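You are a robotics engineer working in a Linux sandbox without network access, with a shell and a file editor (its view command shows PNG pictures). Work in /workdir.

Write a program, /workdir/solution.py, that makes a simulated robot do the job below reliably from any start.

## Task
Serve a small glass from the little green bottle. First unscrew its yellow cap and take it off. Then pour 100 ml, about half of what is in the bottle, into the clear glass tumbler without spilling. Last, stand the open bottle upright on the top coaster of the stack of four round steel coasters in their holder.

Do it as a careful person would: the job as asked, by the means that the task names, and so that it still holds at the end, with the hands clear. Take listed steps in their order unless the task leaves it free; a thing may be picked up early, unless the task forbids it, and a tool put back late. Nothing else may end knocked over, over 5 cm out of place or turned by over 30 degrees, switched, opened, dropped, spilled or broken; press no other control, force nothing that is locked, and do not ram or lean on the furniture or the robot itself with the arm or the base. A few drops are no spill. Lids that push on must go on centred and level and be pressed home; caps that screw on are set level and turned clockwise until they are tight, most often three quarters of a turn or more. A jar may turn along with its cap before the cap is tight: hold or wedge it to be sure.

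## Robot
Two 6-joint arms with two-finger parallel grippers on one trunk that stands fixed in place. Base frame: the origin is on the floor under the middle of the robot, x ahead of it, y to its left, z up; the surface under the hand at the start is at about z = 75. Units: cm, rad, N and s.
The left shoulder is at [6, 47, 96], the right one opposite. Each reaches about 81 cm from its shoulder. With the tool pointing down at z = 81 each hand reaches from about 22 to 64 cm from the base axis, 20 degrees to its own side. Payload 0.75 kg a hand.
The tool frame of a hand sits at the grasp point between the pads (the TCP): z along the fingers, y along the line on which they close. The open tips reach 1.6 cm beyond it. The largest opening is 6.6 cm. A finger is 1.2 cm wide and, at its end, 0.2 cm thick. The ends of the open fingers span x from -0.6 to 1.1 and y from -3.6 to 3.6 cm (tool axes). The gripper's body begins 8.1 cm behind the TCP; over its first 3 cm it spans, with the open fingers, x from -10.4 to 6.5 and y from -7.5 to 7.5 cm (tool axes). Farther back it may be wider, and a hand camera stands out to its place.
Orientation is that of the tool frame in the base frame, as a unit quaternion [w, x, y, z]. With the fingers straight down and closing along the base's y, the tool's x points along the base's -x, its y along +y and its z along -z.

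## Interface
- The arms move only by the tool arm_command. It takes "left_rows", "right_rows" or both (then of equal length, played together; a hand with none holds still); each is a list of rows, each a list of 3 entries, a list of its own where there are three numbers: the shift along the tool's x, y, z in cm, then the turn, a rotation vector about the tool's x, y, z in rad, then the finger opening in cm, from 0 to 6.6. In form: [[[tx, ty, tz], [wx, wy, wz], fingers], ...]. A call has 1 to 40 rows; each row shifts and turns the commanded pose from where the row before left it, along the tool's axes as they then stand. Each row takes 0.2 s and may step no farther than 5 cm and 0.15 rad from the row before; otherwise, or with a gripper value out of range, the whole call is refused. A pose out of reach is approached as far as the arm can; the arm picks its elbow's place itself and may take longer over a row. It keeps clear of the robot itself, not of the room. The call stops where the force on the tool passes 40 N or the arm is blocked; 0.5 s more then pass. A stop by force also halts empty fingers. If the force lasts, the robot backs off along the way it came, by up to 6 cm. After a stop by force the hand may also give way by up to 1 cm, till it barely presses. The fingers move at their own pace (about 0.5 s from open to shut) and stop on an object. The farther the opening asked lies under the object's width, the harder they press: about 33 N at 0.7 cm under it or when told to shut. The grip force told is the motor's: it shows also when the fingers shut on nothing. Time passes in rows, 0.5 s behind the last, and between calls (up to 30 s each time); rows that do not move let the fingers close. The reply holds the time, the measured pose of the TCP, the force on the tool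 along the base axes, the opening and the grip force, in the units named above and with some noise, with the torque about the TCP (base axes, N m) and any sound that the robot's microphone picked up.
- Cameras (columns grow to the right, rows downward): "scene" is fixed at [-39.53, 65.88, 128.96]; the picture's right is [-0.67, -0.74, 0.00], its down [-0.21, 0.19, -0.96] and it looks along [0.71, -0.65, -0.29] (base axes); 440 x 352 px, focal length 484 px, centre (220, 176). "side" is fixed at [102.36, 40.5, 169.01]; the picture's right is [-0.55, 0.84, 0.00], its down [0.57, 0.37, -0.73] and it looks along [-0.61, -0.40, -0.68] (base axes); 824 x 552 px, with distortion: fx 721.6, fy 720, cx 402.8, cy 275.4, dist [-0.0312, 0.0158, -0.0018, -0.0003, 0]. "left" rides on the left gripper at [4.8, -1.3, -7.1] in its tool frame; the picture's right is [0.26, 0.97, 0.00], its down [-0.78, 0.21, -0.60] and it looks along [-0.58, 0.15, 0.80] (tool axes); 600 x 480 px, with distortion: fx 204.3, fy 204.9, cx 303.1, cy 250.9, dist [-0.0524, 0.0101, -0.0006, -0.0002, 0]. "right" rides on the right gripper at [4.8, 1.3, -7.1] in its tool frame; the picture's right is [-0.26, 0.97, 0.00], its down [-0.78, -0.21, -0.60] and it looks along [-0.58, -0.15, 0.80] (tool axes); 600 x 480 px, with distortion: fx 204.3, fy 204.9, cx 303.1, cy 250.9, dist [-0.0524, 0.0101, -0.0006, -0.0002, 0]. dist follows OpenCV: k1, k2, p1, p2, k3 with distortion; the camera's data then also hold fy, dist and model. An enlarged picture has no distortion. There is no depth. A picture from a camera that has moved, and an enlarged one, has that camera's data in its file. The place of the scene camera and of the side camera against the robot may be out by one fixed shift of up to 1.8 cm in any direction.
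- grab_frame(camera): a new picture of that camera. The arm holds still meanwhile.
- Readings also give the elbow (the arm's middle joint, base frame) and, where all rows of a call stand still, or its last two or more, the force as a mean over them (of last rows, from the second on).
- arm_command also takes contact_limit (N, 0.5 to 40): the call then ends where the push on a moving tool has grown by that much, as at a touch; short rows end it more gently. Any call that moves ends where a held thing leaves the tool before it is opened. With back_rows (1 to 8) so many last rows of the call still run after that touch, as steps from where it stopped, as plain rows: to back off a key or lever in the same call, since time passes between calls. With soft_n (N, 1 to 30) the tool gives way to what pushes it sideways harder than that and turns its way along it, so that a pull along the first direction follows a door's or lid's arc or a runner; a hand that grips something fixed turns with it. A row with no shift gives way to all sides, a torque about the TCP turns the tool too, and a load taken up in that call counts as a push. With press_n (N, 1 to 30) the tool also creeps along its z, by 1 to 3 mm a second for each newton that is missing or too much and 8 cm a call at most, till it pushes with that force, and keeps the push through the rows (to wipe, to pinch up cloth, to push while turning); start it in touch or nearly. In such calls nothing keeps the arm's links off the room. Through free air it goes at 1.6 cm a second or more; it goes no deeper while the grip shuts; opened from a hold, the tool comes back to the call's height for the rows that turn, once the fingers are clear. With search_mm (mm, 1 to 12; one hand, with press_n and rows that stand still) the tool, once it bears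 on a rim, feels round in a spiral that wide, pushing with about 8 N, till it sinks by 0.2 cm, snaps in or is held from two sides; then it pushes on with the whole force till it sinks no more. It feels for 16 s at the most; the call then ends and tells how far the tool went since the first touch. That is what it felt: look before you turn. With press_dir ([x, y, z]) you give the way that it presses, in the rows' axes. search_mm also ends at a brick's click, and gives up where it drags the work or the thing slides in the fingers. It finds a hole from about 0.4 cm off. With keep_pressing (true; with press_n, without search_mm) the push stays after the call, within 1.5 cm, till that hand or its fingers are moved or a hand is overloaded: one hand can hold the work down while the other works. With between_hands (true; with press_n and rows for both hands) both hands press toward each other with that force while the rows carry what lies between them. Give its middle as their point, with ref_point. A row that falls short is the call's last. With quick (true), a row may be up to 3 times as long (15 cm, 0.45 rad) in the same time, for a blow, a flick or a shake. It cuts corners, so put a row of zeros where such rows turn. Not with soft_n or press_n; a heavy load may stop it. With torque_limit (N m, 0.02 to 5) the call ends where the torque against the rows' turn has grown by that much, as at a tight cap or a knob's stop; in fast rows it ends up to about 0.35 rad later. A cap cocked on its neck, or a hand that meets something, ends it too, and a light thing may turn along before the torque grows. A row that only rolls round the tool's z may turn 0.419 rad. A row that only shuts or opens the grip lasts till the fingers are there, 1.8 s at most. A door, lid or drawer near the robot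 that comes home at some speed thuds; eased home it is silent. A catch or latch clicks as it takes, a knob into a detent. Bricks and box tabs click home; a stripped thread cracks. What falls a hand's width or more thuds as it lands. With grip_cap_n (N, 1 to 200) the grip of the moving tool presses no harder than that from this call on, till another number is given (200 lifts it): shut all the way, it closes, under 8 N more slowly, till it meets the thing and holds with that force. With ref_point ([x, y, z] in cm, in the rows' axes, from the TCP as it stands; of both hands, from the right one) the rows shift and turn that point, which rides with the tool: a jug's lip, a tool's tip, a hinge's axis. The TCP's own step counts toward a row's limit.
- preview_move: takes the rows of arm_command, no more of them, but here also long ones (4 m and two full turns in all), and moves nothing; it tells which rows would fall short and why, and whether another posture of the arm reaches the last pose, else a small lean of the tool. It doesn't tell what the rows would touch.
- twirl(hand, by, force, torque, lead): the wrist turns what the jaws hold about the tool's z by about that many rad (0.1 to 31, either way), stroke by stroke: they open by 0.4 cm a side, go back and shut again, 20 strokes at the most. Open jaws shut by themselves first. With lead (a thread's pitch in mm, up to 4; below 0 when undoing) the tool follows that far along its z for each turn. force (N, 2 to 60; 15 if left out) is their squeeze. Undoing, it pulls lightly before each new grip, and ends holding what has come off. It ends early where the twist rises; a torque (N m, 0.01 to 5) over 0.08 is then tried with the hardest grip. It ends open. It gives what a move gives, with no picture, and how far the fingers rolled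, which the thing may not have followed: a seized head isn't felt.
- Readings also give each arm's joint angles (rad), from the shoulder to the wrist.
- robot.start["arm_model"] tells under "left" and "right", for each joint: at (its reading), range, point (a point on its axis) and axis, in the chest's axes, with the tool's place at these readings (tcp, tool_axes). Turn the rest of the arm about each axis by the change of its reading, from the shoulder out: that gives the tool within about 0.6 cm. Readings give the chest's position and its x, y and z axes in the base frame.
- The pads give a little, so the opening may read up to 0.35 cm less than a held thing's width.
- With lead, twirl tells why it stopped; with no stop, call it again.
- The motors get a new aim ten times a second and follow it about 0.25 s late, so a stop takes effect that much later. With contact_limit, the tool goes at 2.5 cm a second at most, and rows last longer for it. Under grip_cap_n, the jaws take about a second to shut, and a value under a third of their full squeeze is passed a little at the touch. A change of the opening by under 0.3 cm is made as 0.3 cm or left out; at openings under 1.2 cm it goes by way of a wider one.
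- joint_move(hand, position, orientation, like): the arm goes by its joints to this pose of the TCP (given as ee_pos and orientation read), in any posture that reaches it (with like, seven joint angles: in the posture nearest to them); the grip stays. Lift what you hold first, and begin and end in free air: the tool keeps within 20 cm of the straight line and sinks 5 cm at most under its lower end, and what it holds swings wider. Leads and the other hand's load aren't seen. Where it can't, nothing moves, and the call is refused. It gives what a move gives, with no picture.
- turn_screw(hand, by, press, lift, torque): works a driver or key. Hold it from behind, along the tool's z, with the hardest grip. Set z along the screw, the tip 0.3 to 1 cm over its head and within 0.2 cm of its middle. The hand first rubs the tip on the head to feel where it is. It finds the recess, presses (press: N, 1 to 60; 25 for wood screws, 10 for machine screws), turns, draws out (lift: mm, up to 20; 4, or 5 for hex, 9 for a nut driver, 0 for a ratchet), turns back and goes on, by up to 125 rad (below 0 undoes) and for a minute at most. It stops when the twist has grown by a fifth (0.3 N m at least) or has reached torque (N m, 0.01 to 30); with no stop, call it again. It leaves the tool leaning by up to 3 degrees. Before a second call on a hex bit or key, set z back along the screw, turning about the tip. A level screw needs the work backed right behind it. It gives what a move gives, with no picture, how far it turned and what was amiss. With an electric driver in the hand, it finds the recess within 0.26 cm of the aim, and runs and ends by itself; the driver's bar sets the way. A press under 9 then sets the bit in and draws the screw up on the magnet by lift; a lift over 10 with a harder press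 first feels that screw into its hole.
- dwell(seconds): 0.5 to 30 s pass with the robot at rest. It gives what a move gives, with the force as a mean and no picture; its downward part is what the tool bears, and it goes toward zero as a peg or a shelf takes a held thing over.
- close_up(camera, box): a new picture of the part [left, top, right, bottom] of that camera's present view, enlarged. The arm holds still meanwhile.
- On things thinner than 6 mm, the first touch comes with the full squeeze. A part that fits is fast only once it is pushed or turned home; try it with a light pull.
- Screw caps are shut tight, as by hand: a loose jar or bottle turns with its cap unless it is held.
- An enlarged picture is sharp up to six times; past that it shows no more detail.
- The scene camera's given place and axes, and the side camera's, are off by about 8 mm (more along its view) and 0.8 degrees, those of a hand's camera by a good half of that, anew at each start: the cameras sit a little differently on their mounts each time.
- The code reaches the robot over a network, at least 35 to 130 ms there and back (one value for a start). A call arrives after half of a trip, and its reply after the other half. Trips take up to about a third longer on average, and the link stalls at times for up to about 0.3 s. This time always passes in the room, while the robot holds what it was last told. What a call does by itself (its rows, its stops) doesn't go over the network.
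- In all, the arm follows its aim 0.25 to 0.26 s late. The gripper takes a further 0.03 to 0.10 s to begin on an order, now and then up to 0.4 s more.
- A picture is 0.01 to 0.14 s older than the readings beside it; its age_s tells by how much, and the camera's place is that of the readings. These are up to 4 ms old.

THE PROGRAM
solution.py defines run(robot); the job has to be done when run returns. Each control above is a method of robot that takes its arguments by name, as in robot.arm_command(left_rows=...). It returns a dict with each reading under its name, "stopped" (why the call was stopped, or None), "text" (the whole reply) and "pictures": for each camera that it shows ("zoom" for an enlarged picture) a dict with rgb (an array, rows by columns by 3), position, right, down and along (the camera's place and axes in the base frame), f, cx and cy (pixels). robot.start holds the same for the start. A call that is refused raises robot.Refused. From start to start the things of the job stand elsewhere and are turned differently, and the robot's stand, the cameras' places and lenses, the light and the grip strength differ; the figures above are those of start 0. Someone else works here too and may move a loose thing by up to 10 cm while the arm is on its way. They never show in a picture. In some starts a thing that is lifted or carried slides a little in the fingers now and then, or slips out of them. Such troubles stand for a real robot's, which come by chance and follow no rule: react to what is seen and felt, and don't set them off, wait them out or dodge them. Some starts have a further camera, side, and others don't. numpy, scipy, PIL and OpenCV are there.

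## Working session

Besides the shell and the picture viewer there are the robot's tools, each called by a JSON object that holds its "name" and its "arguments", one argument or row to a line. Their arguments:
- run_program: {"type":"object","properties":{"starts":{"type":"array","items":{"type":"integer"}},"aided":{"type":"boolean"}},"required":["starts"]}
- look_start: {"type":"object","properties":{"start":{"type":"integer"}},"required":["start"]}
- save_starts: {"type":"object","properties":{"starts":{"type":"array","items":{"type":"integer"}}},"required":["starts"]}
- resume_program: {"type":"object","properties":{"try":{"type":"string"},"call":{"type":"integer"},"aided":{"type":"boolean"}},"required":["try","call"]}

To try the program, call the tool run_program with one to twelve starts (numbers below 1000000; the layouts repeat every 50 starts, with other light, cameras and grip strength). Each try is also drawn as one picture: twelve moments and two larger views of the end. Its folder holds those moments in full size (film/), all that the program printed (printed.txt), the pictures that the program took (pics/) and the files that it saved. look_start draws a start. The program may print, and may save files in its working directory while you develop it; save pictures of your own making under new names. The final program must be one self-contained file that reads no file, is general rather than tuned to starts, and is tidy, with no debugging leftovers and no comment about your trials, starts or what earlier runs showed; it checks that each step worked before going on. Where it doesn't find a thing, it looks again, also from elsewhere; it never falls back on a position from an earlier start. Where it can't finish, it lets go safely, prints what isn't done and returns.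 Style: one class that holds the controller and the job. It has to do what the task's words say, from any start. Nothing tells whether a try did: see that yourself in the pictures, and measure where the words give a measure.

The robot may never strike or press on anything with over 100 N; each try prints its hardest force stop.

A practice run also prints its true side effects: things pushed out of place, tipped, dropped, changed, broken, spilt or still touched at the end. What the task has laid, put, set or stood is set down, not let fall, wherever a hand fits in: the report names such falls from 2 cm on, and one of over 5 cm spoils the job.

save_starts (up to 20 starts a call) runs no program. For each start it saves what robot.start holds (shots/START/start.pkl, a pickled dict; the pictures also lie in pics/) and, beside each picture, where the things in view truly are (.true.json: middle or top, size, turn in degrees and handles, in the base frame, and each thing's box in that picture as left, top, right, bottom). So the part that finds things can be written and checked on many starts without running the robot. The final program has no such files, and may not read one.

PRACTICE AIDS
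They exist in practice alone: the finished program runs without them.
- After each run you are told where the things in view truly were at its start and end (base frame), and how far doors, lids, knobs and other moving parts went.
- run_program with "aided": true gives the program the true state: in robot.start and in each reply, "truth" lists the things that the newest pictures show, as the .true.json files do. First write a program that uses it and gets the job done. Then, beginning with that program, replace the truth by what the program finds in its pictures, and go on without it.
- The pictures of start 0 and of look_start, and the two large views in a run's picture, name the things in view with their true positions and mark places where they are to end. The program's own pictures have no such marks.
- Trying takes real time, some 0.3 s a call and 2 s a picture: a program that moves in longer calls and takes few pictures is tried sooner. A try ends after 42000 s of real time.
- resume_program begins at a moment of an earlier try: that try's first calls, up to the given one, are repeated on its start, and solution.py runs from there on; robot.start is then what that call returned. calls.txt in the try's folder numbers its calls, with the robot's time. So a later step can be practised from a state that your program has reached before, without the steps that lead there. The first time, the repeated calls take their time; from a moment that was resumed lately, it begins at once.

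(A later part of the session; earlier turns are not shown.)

```bash
cd /workdir; cat > tab.py <<'E'
import pickle, json, glob, numpy as np, sys, os
for i in sorted(int(os.path.basename(d)) for d in glob.glob('shots/*')):
    s=pickle.load(open(f'shots/{i}/start.pkl','rb'))
    T={}
    for f in glob.glob(f'shots/{i}/pics/*.true.json'):
        for t in json.load(open(f))['things']:
            n=t['name']
            if n=='steel coaster':
                if n in T and T[n]['centre'][2]>t['centre'][2]: continue
            T[n]=t
    print(i, list(s['pictures']), s['left_ee_pos'], s['right_ee_pos'], s['chest position'], s['arm_model']['left']['point'][1])
    for n,t in T.items():
        if n!='paper tissue': print('    ',n,t['centre'],t.get('size'),t.get('yaw'), t.get('foot_top_z'))
E
python3 tab.py
```

```text
0 ['scene', 'right', 'left', 'side'] [32.5, 14.13, 104.77] [33.04, -12.7, 104.72] [-0.0, 0.0, 96.0] [6.0, 47.0, 0.0]
     smoothie bottle [49.3, 3.4, 82.4] [5.6, 5.6, 14.8] 49.0 [75.0, 89.8]
     tumbler [44.4, -10.3, 79.6] [8.0, 7.8, 9.2] 45.0 [75.0, 84.2]
     steel coaster [46.0, 14.0, 77.7] [8.2, 8.2, 0.7] -90.0 [77.4, 78.1]
     lid [49.3, 3.4, 89.4] [4.1, 4.1, 1.5] 49.0 [88.6, 90.1]
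     coaster holder [46.0, 14.0, 76.8] [9.7, 9.7, 3.6] -90.0 [75.0, 78.6]
     tissue box [27.2, 37.5, 81.4] [11.4, 11.4, 12.8] -70.0 [75.0, 87.8]
     marble paperweight [63.5, 21.9, 78.6] [8.5, 8.5, 7.2] -80.0 [75.0, 82.2]
1 ['scene', 'right', 'left', 'side'] [32.15, 14.81, 104.79] [33.38, -11.77, 104.72] [-0.0, 0.0, 96.02] [6.0, 47.0, 0.0]
     smoothie bottle [38.5, 0.8, 82.4] [5.6, 5.6, 14.8] 38.0 [75.0, 89.8]
     tumbler [59.4, -6.1, 79.6] [8.0, 7.8, 9.2] 12.0 [75.0, 84.2]
     steel coaster [46.0, 19.0, 77.7] [8.2, 8.2, 0.7] -90.0 [77.4, 78.1]
     lid [38.5, 0.8, 89.4] [4.1, 4.1, 1.5] 38.0 [88.6, 90.1]
     coaster holder [46.0, 19.0, 76.8] [9.7, 9.7, 3.6] -90.0 [75.0, 78.6]
     marble paperweight [58.3, 21.0, 78.6] [8.5, 8.5, 7.2] -80.0 [75.0, 82.2]
     tissue box [27.2, 42.5, 81.4] [11.4, 11.4, 12.8] -70.0 [75.0, 87.8]
2 ['scene', 'right', 'left', 'side'] [29.92, 19.08, 109.76] [28.63, -4.26, 104.67] [0.0, 0.01, 96.01] [6.0, 47.0, 0.0]
     smoothie bottle [38.2, 6.9, 82.4] [5.6, 5.6, 14.8] -119.0 [75.0, 89.8]
     tumbler [59.0, 5.8, 79.6] [8.0, 7.8, 9.2] 152.0 [75.0, 84.2]
     steel coaster [46.0, 19.0, 77.7] [8.2, 8.2, 0.7] -90.0 [77.4, 78.1]
     lid [38.2, 6.9, 89.4] [4.1, 4.1, 1.5] -119.0 [88.6, 90.1]
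     coaster holder [46.0, 19.0, 76.8] [9.7, 9.7, 3.6] -90.0 [75.0, 78.6]
     tissue box [27.2, 42.5, 81.4] [11.4, 11.4, 12.8] -70.0 [75.0, 87.8]
3 ['scene', 'right', 'left', 'side'] [36.48, 20.49, 104.75] [26.78, -11.2, 109.28] [0.01, 0.01, 95.99] [6.0, 47.0, 0.0]
     smoothie bottle [35.4, -1.4, 82.4] [5.6, 5.6, 14.8] 115.0 [75.0, 89.8]
     tumbler [55.5, -4.8, 79.6] [8.0, 7.8, 9.2] 176.0 [75.0, 84.2]
     steel coaster [46.0, 14.0, 77.7] [8.2, 8.2, 0.7] -90.0 [77.4, 78.1]
     lid [35.4, -1.4, 89.4] [4.1, 4.1, 1.5] 115.0 [88.6, 90.1]
     coaster holder [46.0, 14.0, 76.8] [9.7, 9.7, 3.6] -90.0 [75.0, 78.6]
     tissue box [27.2, 37.5, 81.4] [11.4, 11.4, 12.8] -70.0 [75.0, 87.8]
     marble paperweight [63.5, 12.2, 78.6] [8.5, 8.5, 7.2] -80.0 [75.0, 82.2]
     potted ivy [37.0, 58.2, 84.1] [41.7, 37.1, 36.4] -90.0 [65.9, 102.3]
4 ['scene', 'right', 'left', 'side'] [31.84, 15.56, 104.8] [26.85, -10.99, 108.3] [0.0, -0.02, 96.01] [6.0, 47.0, 0.0]
     smoothie bottle [35.6, -3.4, 82.4] [5.6, 5.6, 14.8] 47.0 [75.0, 89.8]
     tumbler [46.5, 4.4, 79.6] [8.0, 7.8, 9.2] 167.0 [75.0, 84.2]
     steel coaster [46.0, 19.0, 77.7] [8.2, 8.2, 0.7] -90.0 [77.4, 78.1]
     lid [35.6, -3.4, 89.4] [4.1, 4.1, 1.5] 47.0 [88.6, 90.1]
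     coaster holder [46.0, 19.0, 76.8] [9.7, 9.7, 3.6] -90.0 [75.0, 78.6]
     tissue box [27.2, 42.5, 81.4] [11.4, 11.4, 12.8] -70.0 [75.0, 87.8]
     marble paperweight [63.5, 11.9, 78.6] [8.5, 8.5, 7.2] -80.0 [75.0, 82.2]
5 ['scene', 'right', 'left', 'side'] [29.55, 19.52, 111.14] [28.69, -4.33, 104.64] [0.01, 0.01, 96.0] [6.0, 47.0, 0.0]
     smoothie bottle [45.4, 9.5, 82.4] [5.6, 5.6, 14.8] -13.0 [75.0, 89.8]
     tumbler [55.7, 5.9, 79.6] [8.0, 7.8, 9.2] 152.0 [75.0, 84.2]
     steel coaster [46.0, 19.0, 77.7] [8.2, 8.2, 0.7] -90.0 [77.4, 78.1]
     lid [45.4, 9.5, 89.4] [4.1, 4.1, 1.5] -13.0 [88.6, 90.1]
     tissue box [27.2, 42.5, 81.4] [11.4, 11.4, 12.8] -70.0 [75.0, 87.8]
     coaster holder [46.0, 19.0, 76.8] [9.7, 9.7, 3.6] -90.0 [75.0, 78.6]
6 ['scene', 'right', 'left', 'side'] [27.77, 8.61, 110.64] [36.64, -20.16, 104.84] [-0.0, 0.01, 96.01] [6.0, 47.0, 0.0]
     smoothie bottle [40.4, -11.3, 82.4] [5.6, 5.6, 14.8] -97.0 [75.0, 89.8]
     tumbler [50.7, -0.9, 79.6] [8.0, 7.8, 9.2] 176.0 [75.0, 84.2]
     steel coaster [46.0, 14.0, 77.7] [8.2, 8.2, 0.7] -90.0 [77.4, 78.1]
     lid [40.4, -11.3, 89.4] [4.1, 4.1, 1.5] -97.0 [88.6, 90.1]
     coaster holder [46.0, 14.0, 76.8] [9.7, 9.7, 3.6] -90.0 [75.0, 78.6]
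     tissue box [27.2, 37.5, 81.4] [11.4, 11.4, 12.8] -70.0 [75.0, 87.8]
7 ['scene', 'right', 'left', 'side'] [28.02, 7.66, 107.03] [30.64, -17.72, 107.55] [-0.01, 0.0, 96.0] [6.0, 47.0, 0.0]
     smoothie bottle [34.1, -9.3, 82.4] [5.6, 5.6, 14.8] 49.0 [75.0, 89.8]
     tumbler [48.6, -2.0, 79.6] [8.0, 7.8, 9.2] -132.0 [75.0, 84.2]
     steel coaster [46.0, 14.0, 77.7] [8.2, 8.2, 0.7] -90.0 [77.4, 78.1]
     lid [34.1, -9.3, 89.4] [4.1, 4.1, 1.5] 49.0 [88.6, 90.1]
     coaster holder [46.0, 14.0, 76.8] [9.7, 9.7, 3.6] -90.0 [75.0, 78.6]
     tissue box [27.2, 37.5, 81.4] [11.4, 11.4, 12.8] -70.0 [75.0, 87.8]
8 ['scene', 'right', 'left', 'side'] [32.81, 13.3, 104.78] [33.33, -12.11, 104.76] [-0.0, -0.0, 95.99] [6.0, 47.0, 0.0]
     smoothie bottle [47.6, -3.8, 82.4] [5.6, 5.6, 14.8] -130.0 [75.0, 89.8]
     tumbler [58.9, -1.6, 79.6] [8.0, 7.8, 9.2] 49.0 [75.0, 84.2]
     steel coaster [46.0, 14.0, 77.7] [8.2, 8.2, 0.7] -90.0 [77.4, 78.1]
     lid [47.6, -3.8, 89.4] [4.1, 4.1, 1.5] -130.0 [88.6, 90.1]
     coaster holder [46.0, 14.0, 76.8] [9.7, 9.7, 3.6] -90.0 [75.0, 78.6]
     tissue box [27.2, 37.5, 81.4] [11.4, 11.4, 12.8] -70.0 [75.0, 87.8]
     marble paperweight [68.0, 16.0, 78.6] [8.5, 8.5, 7.2] -80.0 [75.0, 82.2]
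9 ['scene', 'right', 'left', 'side'] [36.67, 20.3, 104.88] [31.72, -15.78, 108.9] [-0.01, 0.01, 96.0] [6.0, 47.0, 0.0]
     smoothie bottle [45.8, -2.5, 82.4] [5.6, 5.6, 14.8] -137.0 [75.0, 89.8]
     tumbler [57.3, -2.2, 79.6] [8.0, 7.8, 9.2] 113.0 [75.0, 84.2]
     steel coaster [46.0, 14.0, 77.7] [8.2, 8.2, 0.7] -90.0 [77.4, 78.1]
     lid [45.8, -2.5, 89.4] [4.1, 4.1, 1.5] -137.0 [88.6, 90.1]
     coaster holder [46.0, 14.0, 76.8] [9.7, 9.7, 3.6] -90.0 [75.0, 78.6]
     tissue box [27.2, 37.5, 81.4] [11.4, 11.4, 12.8] -70.0 [75.0, 87.8]
     marble paperweight [57.1, 16.0, 78.6] [8.5, 8.5, 7.2] -80.0 [75.0, 82.2]
     potted ivy [37.0, 58.2, 84.1] [41.7, 37.1, 36.4] -90.0 [65.9, 102.3]
10 ['scene', 'right', 'left', 'side'] [27.19, 10.01, 110.26] [33.37, -11.82, 104.78] [-0.0, 0.0, 96.01] [6.0, 47.0, 0.0]
     smoothie bottle [48.3, -0.4, 82.4] [5.6, 5.6, 14.8] -79.0 [75.0, 89.8]
     tumbler [43.8, -9.5, 79.6] [8.0, 7.8, 9.2] -2.0 [75.0, 84.2]
     steel coaster [46.0, 14.0, 77.7] [8.2, 8.2, 0.7] -90.0 [77.4, 78.1]
     lid [48.3, -0.4, 89.4] [4.1, 4.1, 1.5] -79.0 [88.6, 90.1]
     coaster holder [46.0, 14.0, 76.8] [9.7, 9.7, 3.6] -90.0 [75.0, 78.6]
     tissue box [27.2, 37.5, 81.4] [11.4, 11.4, 12.8] -70.0 [75.0, 87.8]
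11 ['scene', 'right', 'left', 'side'] [32.67, 13.72, 104.75] [27.6, -8.98, 107.83] [-0.01, -0.0, 96.0] [6.0, 47.0, 0.0]
     smoothie bottle [40.2, -4.9, 82.4] [5.6, 5.6, 14.8] -169.0 [75.0, 89.8]
     tumbler [53.5, -0.8, 79.6] [8.0, 7.8, 9.2] -48.0 [75.0, 84.2]
     steel coaster [46.0, 14.0, 77.7] [8.2, 8.2, 0.7] -90.0 [77.4, 78.1]
     lid [40.2, -4.9, 89.4] [4.1, 4.1, 1.5] -169.0 [88.6, 90.1]
     coaster holder [46.0, 14.0, 76.8] [9.7, 9.7, 3.6] -90.0 [75.0, 78.6]
     tissue box [27.2, 37.5, 81.4] [11.4, 11.4, 12.8] -70.0 [75.0, 87.8]
     marble paperweight [63.5, 20.8, 78.6] [8.5, 8.5, 7.2] -80.0 [75.0, 82.2]
12 ['scene', 'right', 'left', 'side'] [36.42, 20.62, 104.82] [33.52, -11.44, 104.75] [-0.02, 0.0, 95.99] [6.0, 47.0, 0.0]
     smoothie bottle [46.2, 1.8, 82.4] [5.6, 5.6, 14.8] -152.0 [75.0, 89.8]
     tumbler [59.7, -7.1, 79.6] [8.0, 7.8, 9.2] 90.0 [75.0, 84.2]
     steel coaster [46.0, 14.0, 77.7] [8.2, 8.2, 0.7] -90.0 [77.4, 78.1]
     lid [46.2, 1.8, 89.4] [4.1, 4.1, 1.5] -152.0 [88.6, 90.1]
     coaster holder [46.0, 14.0, 76.8] [9.7, 9.7, 3.6] -90.0 [75.0, 78.6]
     tissue box [27.2, 37.5, 81.4] [11.4, 11.4, 12.8] -70.0 [75.0, 87.8]
     marble paperweight [63.5, 19.0, 78.6] [8.5, 8.5, 7.2] -80.0 [75.0, 82.2]
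     potted ivy [37.0, 58.2, 84.1] [41.7, 37.1, 36.4] -90.0 [65.9, 102.3]
13 ['scene', 'right', 'left', 'side'] [27.46, 9.31, 108.91] [31.42, -16.36, 104.84] [-0.01, -0.0, 96.0] [6.0, 47.0, 0.0]
     smoothie bottle [36.1, -11.5, 82.4] [5.6, 5.6, 14.8] -63.0 [75.0, 89.8]
     tumbler [57.6, -2.2, 79.6] [8.0, 7.8, 9.2] -149.0 [75.0, 84.2]
     steel coaster [46.0, 14.0, 77.7] [8.2, 8.2, 0.7] -90.0 [77.4, 78.1]
     lid [36.1, -11.5, 89.4] [4.1, 4.1, 1.5] -63.0 [88.6, 90.1]
     coaster holder [46.0, 14.0, 76.8] [9.7, 9.7, 3.6] -90.0 [75.0, 78.6]
     tissue box [27.2, 37.5, 81.4] [11.4, 11.4, 12.8] -70.0 [75.0, 87.8]
14 ['scene', 'right', 'left', 'side'] [32.01, 15.28, 104.8] [33.08, -12.63, 104.81] [0.0, -0.0, 96.0] [6.0, 47.0, 0.0]
     smoothie bottle [34.4, 1.9, 82.4] [5.6, 5.6, 14.8] 150.0 [75.0, 89.8]
     tumbler [50.6, -3.0, 79.6] [8.0, 7.8, 9.2] 167.0 [75.0, 84.2]
     steel coaster [46.0, 19.0, 77.7] [8.2, 8.2, 0.7] -90.0 [77.4, 78.1]
     lid [34.4, 1.9, 89.4] [4.1, 4.1, 1.5] 150.0 [88.6, 90.1]
     coaster holder [46.0, 19.0, 76.8] [9.7, 9.7, 3.6] -90.0 [75.0, 78.6]
     tissue box [27.2, 42.5, 81.4] [11.4, 11.4, 12.8] -70.0 [75.0, 87.8]
     marble paperweight [63.5, 29.2, 78.6] [8.5, 8.5, 7.2] -80.0 [75.0, 82.2]
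15 ['scene', 'right', 'left', 'side'] [29.43, 19.8, 113.9] [33.3, -12.07, 104.81] [-0.01, -0.0, 95.99] [6.0, 47.0, 0.0]
     smoothie bottle [43.0, 4.7, 82.4] [5.6, 5.6, 14.8] 123.0 [75.0, 89.8]
     tumbler [59.1, 0.9, 79.6] [8.0, 7.8, 9.2] -168.0 [75.0, 84.2]
     steel coaster [46.0, 19.0, 77.7] [8.2, 8.2, 0.7] -90.0 [77.4, 78.1]
     lid [43.0, 4.7, 89.4] [4.1, 4.1, 1.5] 123.0 [88.6, 90.1]
     tissue box [27.2, 42.5, 81.4] [11.4, 11.4, 12.8] -70.0 [75.0, 87.8]
     coaster holder [46.0, 19.0, 76.8] [9.7, 9.7, 3.6] -90.0 [75.0, 78.6]
16 ['scene', 'right', 'left', 'side'] [28.37, 21.27, 113.07] [28.76, -3.67, 104.69] [0.01, 0.02, 96.0] [6.0, 47.0, 0.0]
     smoothie bottle [36.8, 5.6, 82.4] [5.6, 5.6, 14.8] -85.0 [75.0, 89.8]
     tumbler [48.4, 3.2, 79.6] [8.0, 7.8, 9.2] -33.0 [75.0, 84.2]
     steel coaster [46.0, 19.0, 77.7] [8.2, 8.2, 0.7] -90.0 [77.4, 78.1]
     lid [36.8, 5.6, 89.4] [4.1, 4.1, 1.5] -85.0 [88.6, 90.1]
     tissue box [27.2, 42.5, 81.4] [11.4, 11.4, 12.8] -70.0 [75.0, 87.8]
     coaster holder [46.0, 19.0, 76.8] [9.7, 9.7, 3.6] -90.0 [75.0, 78.6]
17 ['scene', 'right', 'left', 'side'] [35.22, 22.68, 107.62] [27.98, -7.65, 104.8] [-0.01, -0.02, 96.0] [6.0, 47.0, 0.0]
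     smoothie bottle [41.0, 6.7, 82.4] [5.6, 5.6, 14.8] 132.0 [75.0, 89.8]
     tumbler [52.7, -1.4, 79.6] [8.0, 7.8, 9.2] 26.0 [75.0, 84.2]
     steel coaster [46.0, 19.0, 77.7] [8.2, 8.2, 0.7] -90.0 [77.4, 78.1]
     lid [41.0, 6.7, 89.4] [4.1, 4.1, 1.5] 132.0 [88.6, 90.1]
     coaster holder [46.0, 19.0, 76.8] [9.7, 9.7, 3.6] -90.0 [75.0, 78.6]
     tissue box [27.2, 42.5, 81.4] [11.4, 11.4, 12.8] -70.0 [75.0, 87.8]
     marble paperweight [63.5, 24.2, 78.6] [8.5, 8.5, 7.2] -80.0 [75.0, 82.2]
     potted ivy [37.0, 63.2, 84.1] [41.7, 37.1, 36.4] -90.0 [65.9, 102.3]
18 ['scene', 'right', 'left', 'side'] [29.52, 19.57, 112.04] [34.01, -9.8, 104.72] [-0.0, -0.01, 96.0] [6.0, 47.0, 0.0]
     smoothie bottle [40.9, 1.6, 82.4] [5.6, 5.6, 14.8] 37.0 [75.0, 89.8]
     tumbler [58.9, 8.0, 79.6] [8.0, 7.8, 9.2] -47.0 [75.0, 84.2]
     steel coaster [46.0, 19.0, 77.7] [8.2, 8.2, 0.7] -90.0 [77.4, 78.1]
     lid [40.9, 1.6, 89.4] [4.1, 4.1, 1.5] 37.0 [88.6, 90.1]
     coaster holder [46.0, 19.0, 76.8] [9.7, 9.7, 3.6] -90.0 [75.0, 78.6]
     tissue box [27.2, 42.5, 81.4] [11.4, 11.4, 12.8] -70.0 [75.0, 87.8]
19 ['scene', 'right', 'left', 'side'] [33.84, 10.66, 104.7] [35.7, -21.85, 104.85] [0.01, 0.0, 96.01] [6.0, 47.0, 0.0]
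     smoothie bottle [39.9, -8.6, 82.4] [5.6, 5.6, 14.8] -150.0 [75.0, 89.8]
     tumbler [57.6, -1.2, 79.6] [8.0, 7.8, 9.2] -40.0 [75.0, 84.2]
     steel coaster [46.0, 14.0, 77.7] [8.2, 8.2, 0.7] -90.0 [77.4, 78.1]
     lid [39.9, -8.6, 89.4] [4.1, 4.1, 1.5] -150.0 [88.6, 90.1]
     coaster holder [46.0, 14.0, 76.8] [9.7, 9.7, 3.6] -90.0 [75.0, 78.6]
     tissue box [27.2, 37.5, 81.4] [11.4, 11.4, 12.8] -70.0 [75.0, 87.8]
     marble paperweight [63.5, 20.3, 78.6] [8.5, 8.5, 7.2] -80.0 [75.0, 82.2]
20 ['scene', 'right', 'left', 'side'] [31.94, 15.29, 104.74] [26.86, -11.01, 109.44] [-0.01, 0.01, 96.0] [6.0, 47.0, 0.0]
     smoothie bottle [48.4, -6.5, 82.4] [5.6, 5.6, 14.8] 168.0 [75.0, 89.8]
     tumbler [59.1, -6.1, 79.6] [8.0, 7.8, 9.2] 42.0 [75.0, 84.2]
     steel coaster [46.0, 19.0, 77.7] [8.2, 8.2, 0.7] -90.0 [77.4, 78.1]
     lid [48.4, -6.5, 89.4] [4.1, 4.1, 1.5] 168.0 [88.6, 90.1]
     coaster holder [46.0, 19.0, 76.8] [9.7, 9.7, 3.6] -90.0 [75.0, 78.6]
     tissue box [27.2, 42.5, 81.4] [11.4, 11.4, 12.8] -70.0 [75.0, 87.8]
     marble paperweight [63.5, 12.7, 78.6] [8.5, 8.5, 7.2] -80.0 [75.0, 82.2]
21 ['scene', 'right', 'left', 'side'] [32.59, 13.88, 104.78] [35.16, -22.71, 104.89] [0.0, -0.01, 96.0] [6.0, 47.0, 0.0]
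     smoothie bottle [33.1, -9.4, 82.4] [5.6, 5.6, 14.8] -15.0 [75.0, 89.8]
     tumbler [50.7, -1.4, 79.6] [8.0, 7.8, 9.2] 99.0 [75.0, 84.2]
     steel coaster [46.0, 14.0, 77.7] [8.2, 8.2, 0.7] -90.0 [77.4, 78.1]
     lid [33.1, -9.4, 89.4] [4.1, 4.1, 1.5] -15.0 [88.6, 90.1]
     coaster holder [46.0, 14.0, 76.8] [9.7, 9.7, 3.6] -90.0 [75.0, 78.6]
     tissue box [27.2, 37.5, 81.4] [11.4, 11.4, 12.8] -70.0 [75.0, 87.8]
     marble paperweight [58.0, 16.0, 78.6] [8.5, 8.5, 7.2] -80.0 [75.0, 82.2]
22 ['scene', 'right', 'left', 'side'] [29.98, 18.9, 113.04] [32.59, -13.9, 104.81] [-0.0, 0.02, 96.01] [6.0, 47.0, 0.0]
     smoothie bottle [39.8, 1.3, 82.4] [5.6, 5.6, 14.8] -135.0 [75.0, 89.8]
     tumbler [52.8, -2.6, 79.6] [8.0, 7.8, 9.2] -157.0 [75.0, 84.2]
     steel coaster [46.0, 14.0, 77.7] [8.2, 8.2, 0.7] -90.0 [77.4, 78.1]
     lid [39.8, 1.3, 89.4] [4.1, 4.1, 1.5] -135.0 [88.6, 90.1]
     tissue box [27.2, 37.5, 81.4] [11.4, 11.4, 12.8] -70.0 [75.0, 87.8]
     coaster holder [46.0, 14.0, 76.8] [9.7, 9.7, 3.6] -90.0 [75.0, 78.6]
23 ['scene', 'right', 'left', 'side'] [31.07, 17.09, 104.8] [31.55, -16.08, 104.83] [0.0, -0.02, 95.99] [6.0, 47.0, 0.0]
     smoothie bottle [33.4, -1.0, 82.4] [5.6, 5.6, 14.8] -100.0 [75.0, 89.8]
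     tumbler [50.4, -11.5, 79.6] [8.0, 7.8, 9.2] -76.0 [75.0, 84.2]
     steel coaster [46.0, 14.0, 77.7] [8.2, 8.2, 0.7] -90.0 [77.4, 78.1]
     lid [33.4, -1.0, 89.4] [4.1, 4.1, 1.5] -100.0 [88.6, 90.1]
     coaster holder [46.0, 14.0, 76.8] [9.7, 9.7, 3.6] -90.0 [75.0, 78.6]
     tissue box [27.2, 37.5, 81.4] [11.4, 11.4, 12.8] -70.0 [75.0, 87.8]
     marble paperweight [58.8, 16.0, 78.6] [8.5, 8.5, 7.2] -80.0 [75.0, 82.2]
     potted ivy [37.0, 58.2, 84.1] [41.7, 37.1, 36.4] -90.0 [65.9, 102.3]
24 ['scene', 'right', 'left', 'side'] [28.96, 20.46, 113.68] [27.46, -9.28, 107.49] [-0.01, 0.01, 95.98] [6.0, 47.0, 0.0]
     smoothie bottle [45.8, 8.2, 82.4] [5.6, 5.6, 14.8] -137.0 [75.0, 89.8]
     tumbler [53.0, -5.4, 79.6] [8.0, 7.8, 9.2] 59.0 [75.0, 84.2]
     steel coaster [46.0, 19.0, 77.7] [8.2, 8.2, 0.7] -90.0 [77.4, 78.1]
     lid [45.8, 8.2, 89.4] [4.1, 4.1, 1.5] -137.0 [88.6, 90.1]
     tissue box [27.2, 42.5, 81.4] [11.4, 11.4, 12.8] -70.0 [75.0, 87.8]
     coaster holder [46.0, 19.0, 76.8] [9.7, 9.7, 3.6] -90.0 [75.0, 78.6]
25 ['scene', 'right', 'left', 'side'] [28.21, 6.86, 104.68] [31.38, -16.43, 109.12] [0.01, -0.02, 96.03] [6.0, 47.0, 0.0]
     smoothie bottle [42.2, -6.5, 82.4] [5.6, 5.6, 14.8] -54.0 [75.0, 89.8]
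     tumbler [57.4, -10.9, 79.6] [8.0, 7.8, 9.2] 151.0 [75.0, 84.2]
     steel coaster [46.0, 14.0, 77.7] [8.2, 8.2, 0.7] -90.0 [77.4, 78.1]
     lid [42.2, -6.5, 89.4] [4.1, 4.1, 1.5] -54.0 [88.6, 90.1]
     coaster holder [46.0, 14.0, 76.8] [9.7, 9.7, 3.6] -90.0 [75.0, 78.6]
     tissue box [27.2, 37.5, 81.4] [11.4, 11.4, 12.8] -70.0 [75.0, 87.8]
26 ['scene', 'right', 'left', 'side'] [36.42, 20.66, 104.79] [28.51, -5.18, 104.74] [-0.01, -0.01, 96.01] [6.0, 47.0, 0.0]
     smoothie bottle [40.8, 5.6, 82.4] [5.6, 5.6, 14.8] 104.0 [75.0, 89.8]
     tumbler [54.6, -3.3, 79.6] [8.0, 7.8, 9.2] 28.0 [75.0, 84.2]
     steel coaster [46.0, 19.0, 77.7] [8.2, 8.2, 0.7] -90.0 [77.4, 78.1]
     lid [40.8, 5.6, 89.4] [4.1, 4.1, 1.5] 104.0 [88.6, 90.1]
     coaster holder [46.0, 19.0, 76.8] [9.7, 9.7, 3.6] -90.0 [75.0, 78.6]
     tissue box [27.2, 42.5, 81.4] [11.4, 11.4, 12.8] -70.0 [75.0, 87.8]
     marble paperweight [63.5, 16.1, 78.6] [8.5, 8.5, 7.2] -80.0 [75.0, 82.2]
     potted ivy [37.0, 63.2, 84.1] [41.7, 37.1, 36.4] -90.0 [65.9, 102.3]
27 ['scene', 'right', 'left', 'side'] [32.11, 15.0, 104.82] [31.72, -15.74, 104.83] [0.0, -0.01, 96.0] [6.0, 47.0, 0.0]
     smoothie bottle [39.6, -8.4, 82.4] [5.6, 5.6, 14.8] -116.0 [75.0, 89.8]
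     tumbler [51.1, 3.4, 79.6] [8.0, 7.8, 9.2] 81.0 [75.0, 84.2]
     steel coaster [46.0, 14.0, 77.7] [8.2, 8.2, 0.7] -90.0 [77.4, 78.1]
     lid [39.6, -8.4, 89.4] [4.1, 4.1, 1.5] -116.0 [88.6, 90.1]
     coaster holder [46.0, 14.0, 76.8] [9.7, 9.7, 3.6] -90.0 [75.0, 78.6]
     tissue box [27.2, 37.5, 81.4] [11.4, 11.4, 12.8] -70.0 [75.0, 87.8]
     marble paperweight [63.5, 20.8, 78.6] [8.5, 8.5, 7.2] -80.0 [75.0, 82.2]
     potted ivy [37.0, 58.2, 84.1] [41.7, 37.1, 36.4] -90.0 [65.9, 102.3]
28 ['scene', 'right', 'left', 'side'] [33.33, 11.95, 104.74] [26.55, -11.75, 107.24] [-0.0, 0.0, 96.0] [6.0, 47.0, 0.0]
     smoothie bottle [42.2, -9.2, 82.4] [5.6, 5.6, 14.8] -125.0 [75.0, 89.8]
     tumbler [56.6, -4.8, 79.6] [8.0, 7.8, 9.2] 54.0 [75.0, 84.2]
     steel coaster [46.0, 14.0, 77.7] [8.2, 8.2, 0.7] -90.0 [77.4, 78.1]
     lid [42.2, -9.2, 89.4] [4.1, 4.1, 1.5] -125.0 [88.6, 90.1]
     coaster holder [46.0, 14.0, 76.8] [9.7, 9.7, 3.6] -90.0 [75.0, 78.6]
     tissue box [27.2, 37.5, 81.4] [11.4, 11.4, 12.8] -70.0 [75.0, 87.8]
     marble paperweight [63.5, 10.3, 78.6] [8.5, 8.5, 7.2] -80.0 [75.0, 82.2]
29 ['scene', 'right', 'left', 'side'] [32.27, 14.68, 104.77] [27.94, -7.77, 104.67] [0.01, 0.01, 96.01] [6.0, 47.0, 0.0]
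     smoothie bottle [37.5, -3.1, 82.4] [5.6, 5.6, 14.8] -110.0 [75.0, 89.8]
     tumbler [51.7, -1.0, 79.6] [8.0, 7.8, 9.2] -119.0 [75.0, 84.2]
     steel coaster [46.0, 19.0, 77.7] [8.2, 8.2, 0.7] -90.0 [77.4, 78.1]
     lid [37.5, -3.1, 89.4] [4.1, 4.1, 1.5] -110.0 [88.6, 90.1]
     coaster holder [46.0, 19.0, 76.8] [9.7, 9.7, 3.6] -90.0 [75.0, 78.6]
     tissue box [27.2, 42.5, 81.4] [11.4, 11.4, 12.8] -70.0 [75.0, 87.8]
     marble paperweight [63.5, 15.7, 78.6] [8.5, 8.5, 7.2] -80.0 [75.0, 82.2]
```

```bash
cd /workdir; mkdir -p v; cat > mont.py <<'E'
import cv2, numpy as np
def mont(ims, cols, path, size=None):
    if size: ims=[cv2.resize(i,size,interpolation=cv2.INTER_AREA if i.shape[1]>size[0] else cv2.INTER_CUBIC) for i in ims]
    h=max(i.shape[0] for i in ims); w=max(i.shape[1] for i in ims)
    rows=(len(ims)+cols-1)//cols
    M=np.zeros((rows*h,cols*w,3),np.uint8)
    for k,i in enumerate(ims):
        if i.ndim==2: i=np.dstack([i]*3)
        M[k//cols*h:k//cols*h+i.shape[0],k%cols*w:k%cols*w+i.shape[1]]=i
    cv2.imwrite(path,M)
E
python3 - <<'E'
from mont import *
for c,sz,cols in [('scene',(440,352),4),('side',(549,368),3),('left',(450,360),4),('right',(450,360),4)]:
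    mont([cv2.imread(f'shots/{i}/pics/000_{c}.png') for i in range(12)],cols,f'v/{c}.png',sz)
import pickle
for i in range(30):
    s=pickle.load(open(f'shots/{i}/start.pkl','rb'))
    print(i,[(c,np.round(p['position'],0).tolist(),p['f'],p['rgb'].shape[:2]) for c,p in s['pictures'].items() if c in('scene','side')], s['pictures']['left']['f'], s['pictures']['left']['rgb'].shape)
E
```

```text
0 [('scene', [-40.0, 66.0, 129.0], 483.6, (352, 440)), ('side', [102.0, 40.0, 169.0], 721.6, (552, 824))] 204.3 (480, 600, 3)
1 [('scene', [-6.0, 100.0, 134.0], 483.6, (352, 440)), ('side', [71.0, -43.0, 146.0], 639.3, (552, 824))] 204.3 (480, 600, 3)
2 [('scene', [15.0, 109.0, 131.0], 483.6, (352, 440)), ('side', [-7.0, 113.0, 193.0], 721.6, (552, 824))] 204.3 (480, 600, 3)
3 [('scene', [76.0, -55.0, 114.0], 426.2, (352, 440)), ('side', [84.0, -58.0, 173.0], 721.6, (552, 824))] 204.3 (480, 600, 3)
4 [('scene', [57.0, 71.0, 109.0], 404.1, (352, 440)), ('side', [76.0, -34.0, 137.0], 721.6, (552, 824))] 204.3 (480, 600, 3)
5 [('scene', [54.0, -57.0, 110.0], 463.8, (352, 440)), ('side', [86.0, -54.0, 166.0], 721.6, (552, 824))] 204.3 (480, 600, 3)
6 [('scene', [-13.0, -49.0, 120.0], 483.6, (352, 440)), ('side', [47.0, 42.0, 154.0], 675.0, (552, 824))] 204.3 (480, 600, 3)
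7 [('scene', [51.0, 67.0, 113.0], 402.1, (352, 440)), ('side', [80.0, 12.0, 149.0], 611.2, (552, 824))] 204.3 (480, 600, 3)
8 [('scene', [64.0, 103.0, 125.0], 483.6, (352, 440)), ('side', [31.0, 77.0, 173.0], 721.6, (552, 824))] 204.3 (480, 600, 3)
9 [('scene', [-24.0, 120.0, 150.0], 483.6, (352, 440)), ('side', [42.0, 56.0, 142.0], 641.2, (552, 824))] 204.3 (480, 600, 3)
10 [('scene', [-12.0, 51.0, 113.0], 483.6, (352, 440)), ('side', [81.0, 74.0, 158.0], 721.6, (552, 824))] 204.3 (480, 600, 3)
11 [('scene', [105.0, 16.0, 112.0], 416.5, (352, 440)), ('side', [93.0, 50.0, 176.0], 721.6, (552, 824))] 204.3 (480, 600, 3)
12 [('scene', [18.0, 103.0, 131.0], 483.6, (352, 440)), ('side', [60.0, 53.0, 148.0], 718.4, (552, 824))] 204.3 (480, 600, 3)
13 [('scene', [-37.0, -73.0, 126.0], 483.6, (352, 440)), ('side', [25.0, -91.0, 153.0], 721.6, (552, 824))] 204.3 (480, 600, 3)
14 [('scene', [-10.0, -51.0, 113.0], 483.6, (352, 440)), ('side', [93.0, 40.0, 180.0], 721.6, (552, 824))] 204.3 (480, 600, 3)
15 [('scene', [110.0, -6.0, 108.0], 412.2, (352, 440)), ('side', [108.0, -33.0, 171.0], 721.6, (552, 824))] 204.3 (480, 600, 3)
16 [('scene', [-20.0, 48.0, 124.0], 483.6, (352, 440)), ('side', [-67.0, 83.0, 173.0], 721.6, (552, 824))] 204.3 (480, 600, 3)
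17 [('scene', [175.0, -9.0, 145.0], 483.6, (352, 440)), ('side', [46.0, 97.0, 213.0], 721.6, (552, 824))] 204.3 (480, 600, 3)
18 [('scene', [100.0, -28.0, 111.0], 421.0, (352, 440)), ('side', [116.0, 4.0, 172.0], 721.6, (552, 824))] 204.3 (480, 600, 3)
19 [('scene', [60.0, 65.0, 109.0], 397.3, (352, 440)), ('side', [41.0, 68.0, 178.0], 721.6, (552, 824))] 204.3 (480, 600, 3)
20 [('scene', [147.0, -4.0, 128.0], 483.6, (352, 440)), ('side', [80.0, 47.0, 146.0], 721.6, (552, 824))] 204.3 (480, 600, 3)
21 [('scene', [91.0, -43.0, 110.0], 451.0, (352, 440)), ('side', [64.0, 52.0, 134.0], 629.3, (552, 824))] 204.3 (480, 600, 3)
22 [('scene', [-22.0, 127.0, 145.0], 483.6, (352, 440)), ('side', [39.0, 63.0, 133.0], 624.1, (552, 824))] 204.3 (480, 600, 3)
23 [('scene', [46.0, -71.0, 113.0], 454.2, (352, 440)), ('side', [-105.0, 203.0, 186.0], 721.6, (552, 824))] 204.3 (480, 600, 3)
24 [('scene', [52.0, 105.0, 136.0], 483.6, (352, 440)), ('side', [17.0, 113.0, 195.0], 721.6, (552, 824))] 204.3 (480, 600, 3)
25 [('scene', [48.0, -107.0, 116.0], 483.6, (352, 440)), ('side', [18.0, -81.0, 168.0], 721.6, (552, 824))] 204.3 (480, 600, 3)
26 [('scene', [131.0, -40.0, 126.0], 483.6, (352, 440)), ('side', [80.0, 39.0, 148.0], 721.6, (552, 824))] 204.3 (480, 600, 3)
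27 [('scene', [20.0, 68.0, 112.0], 419.0, (352, 440)), ('side', [16.0, 125.0, 171.0], 721.6, (552, 824))] 204.3 (480, 600, 3)
28 [('scene', [46.0, 72.0, 113.0], 459.6, (352, 440)), ('side', [54.0, 173.0, 195.0], 721.6, (552, 824))] 204.3 (480, 600, 3)
29 [('scene', [14.0, 74.0, 116.0], 448.7, (352, 440)), ('side', [84.0, 34.0, 144.0], 657.9, (552, 824))] 204.3 (480, 600, 3)
```

View /workdir/v/scene.png

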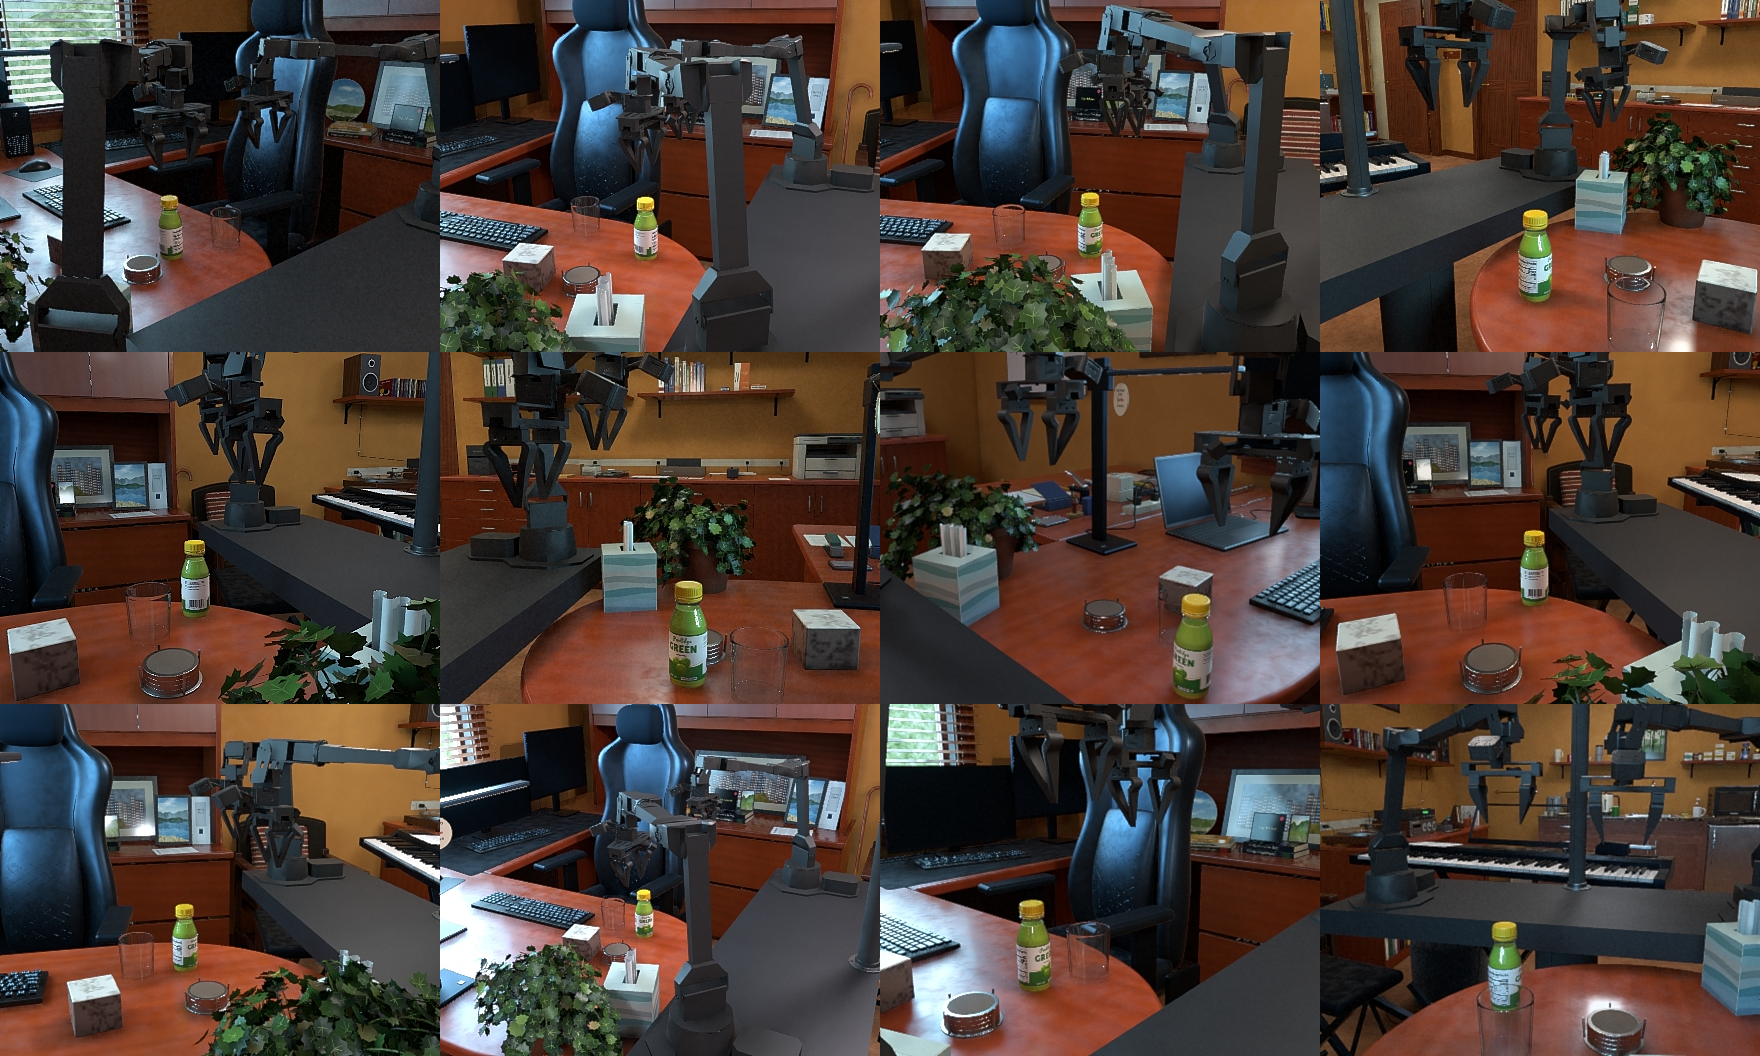

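View /workdir/v/side.png

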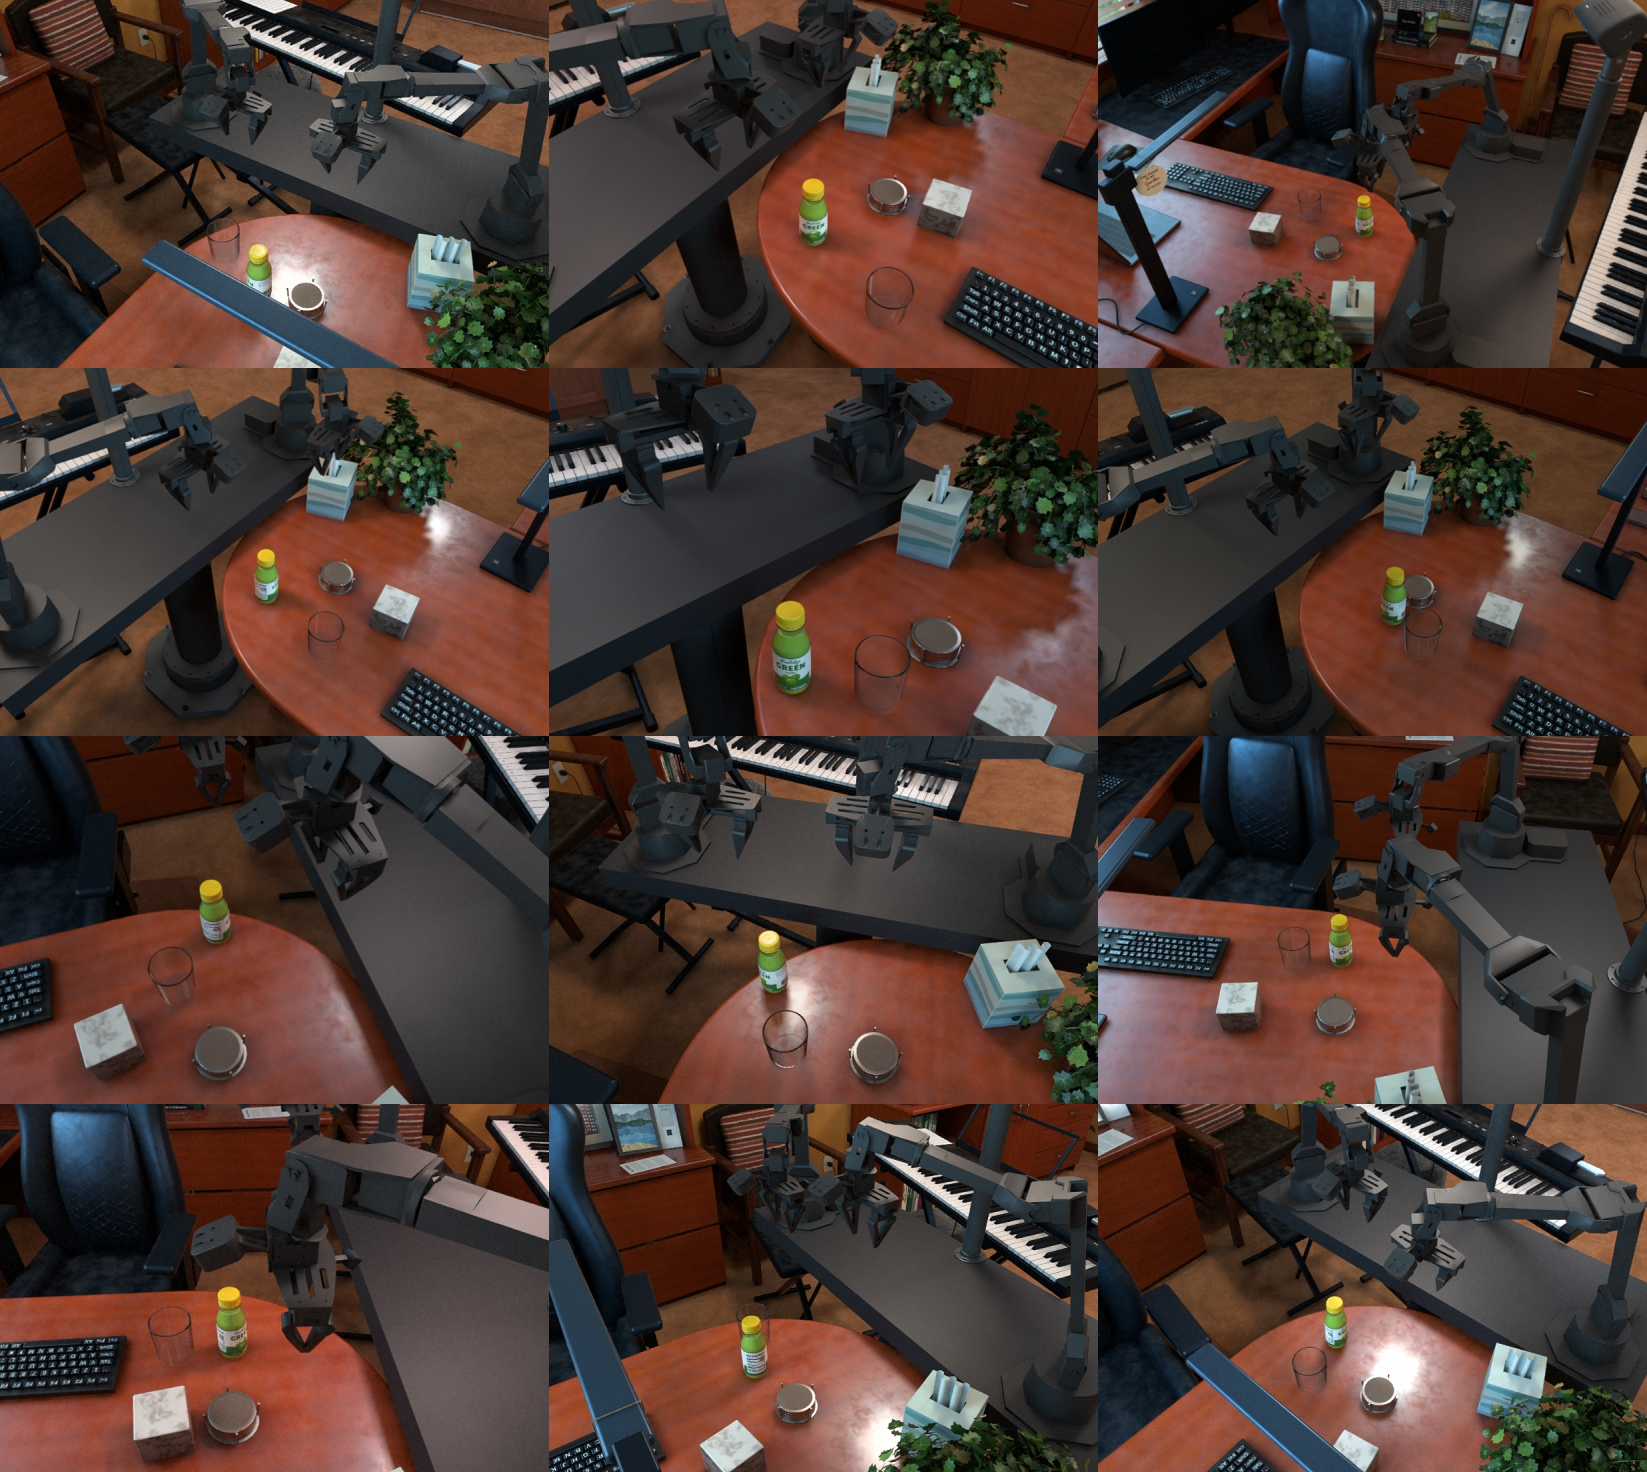

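```bash
cd /workdir; python3 - <<'E'
from mont import *
mont([cv2.imread(f'shots/{i}/pics/000_{c}.png') for i in (1,2,3) for c in ('left','right')],3,'v/h.png')
E
cat > solution.py <<'E'
import numpy as np, pickle
def run(robot):
    s=robot.start
    print([k for k in s]); 
    for t in s.get('truth',[]): print(t)
    print([a for a in dir(robot) if not a.startswith('_')])
    def proj(p,X):
        d=np.array(X)-p['position']; return p['cx']+p['f']*(d@p['right'])/(d@p['along']), p['cy']+p['f']*(d@p['down'])/(d@p['along'])
    T={t['name']:t for t in s['truth']}
    for n,h in (('smoothie bottle',45),('tumbler',35),('coaster holder',35)):
        u,v=proj(s['pictures']['scene'],T[n]['centre'])
        r=robot.close_up(camera='scene',box=[int(u-h),int(v-h),int(u+h),int(v+h)])
        z=r['pictures']['zoom']
        print(r['text']); print({k:(v.shape if k=='rgb' else v) for k,v in z.items()}, list(r['pictures']))
    for k in range(3):
        r=robot.arm_command(right_rows=[[[0,0,0],[0,0,0],6.6]]*2)
        print(r['t'],r['right_ee_pos'],r['right_orientation'],list(r['pictures']))
    for k in range(3):
        r=robot.arm_command(right_rows=[[[0,-2,0],[0,0,0],6.6]]*2)
        print(r['t'],r['right_ee_pos'],r['right_orientation'],r['right_force'],list(r['pictures']))
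    for k in range(3):
        r=robot.arm_command(right_rows=[[[0,2,0],[0,0,0],6.6]]*2)
        print(r['t'],r['right_ee_pos'],r['right_orientation'],r['right_force'],list(r['pictures']))
    for k in range(3):
        r=robot.arm_command(right_rows=[[[0,0,-2],[0,0,0],6.6]]*2)
        print(r['t'],r['right_ee_pos'],r['right_orientation'],r['right_force'],list(r['pictures']))
    for k in range(3):
        r=robot.arm_command(right_rows=[[[0,0,2],[0,0,0],6.6]]*2)
        print(r['t'],r['right_ee_pos'],r['right_orientation'],r['right_force'],list(r['pictures']))
    print(r['text'])
    r=robot.preview_move(right_rows=[[[0,30,0],[0,0,0],6.6]])
    print(r)
    r=robot.preview_move(right_rows=[[[-60,0,0],[0,0,0],6.6]])
    print(r)
    r=robot.grab_frame(camera='right'); print(r['text'])
    r=robot.close_up(camera='right',box=[200,100,500,340]); print({k:(v.shape if k=='rgb' else v) for k,v in r['pictures']['zoom'].items()})
    r=robot.close_up(camera='right',box=[0,0,600,480]); print({k:(v.shape if k=='rgb' else v) for k,v in r['pictures']['zoom'].items()})
    r=robot.close_up(camera='right',box=[300,200,350,240]); print({k:(v.shape if k=='rgb' else v) for k,v in r['pictures']['zoom'].items()})
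E
```

```text
(no output)
```

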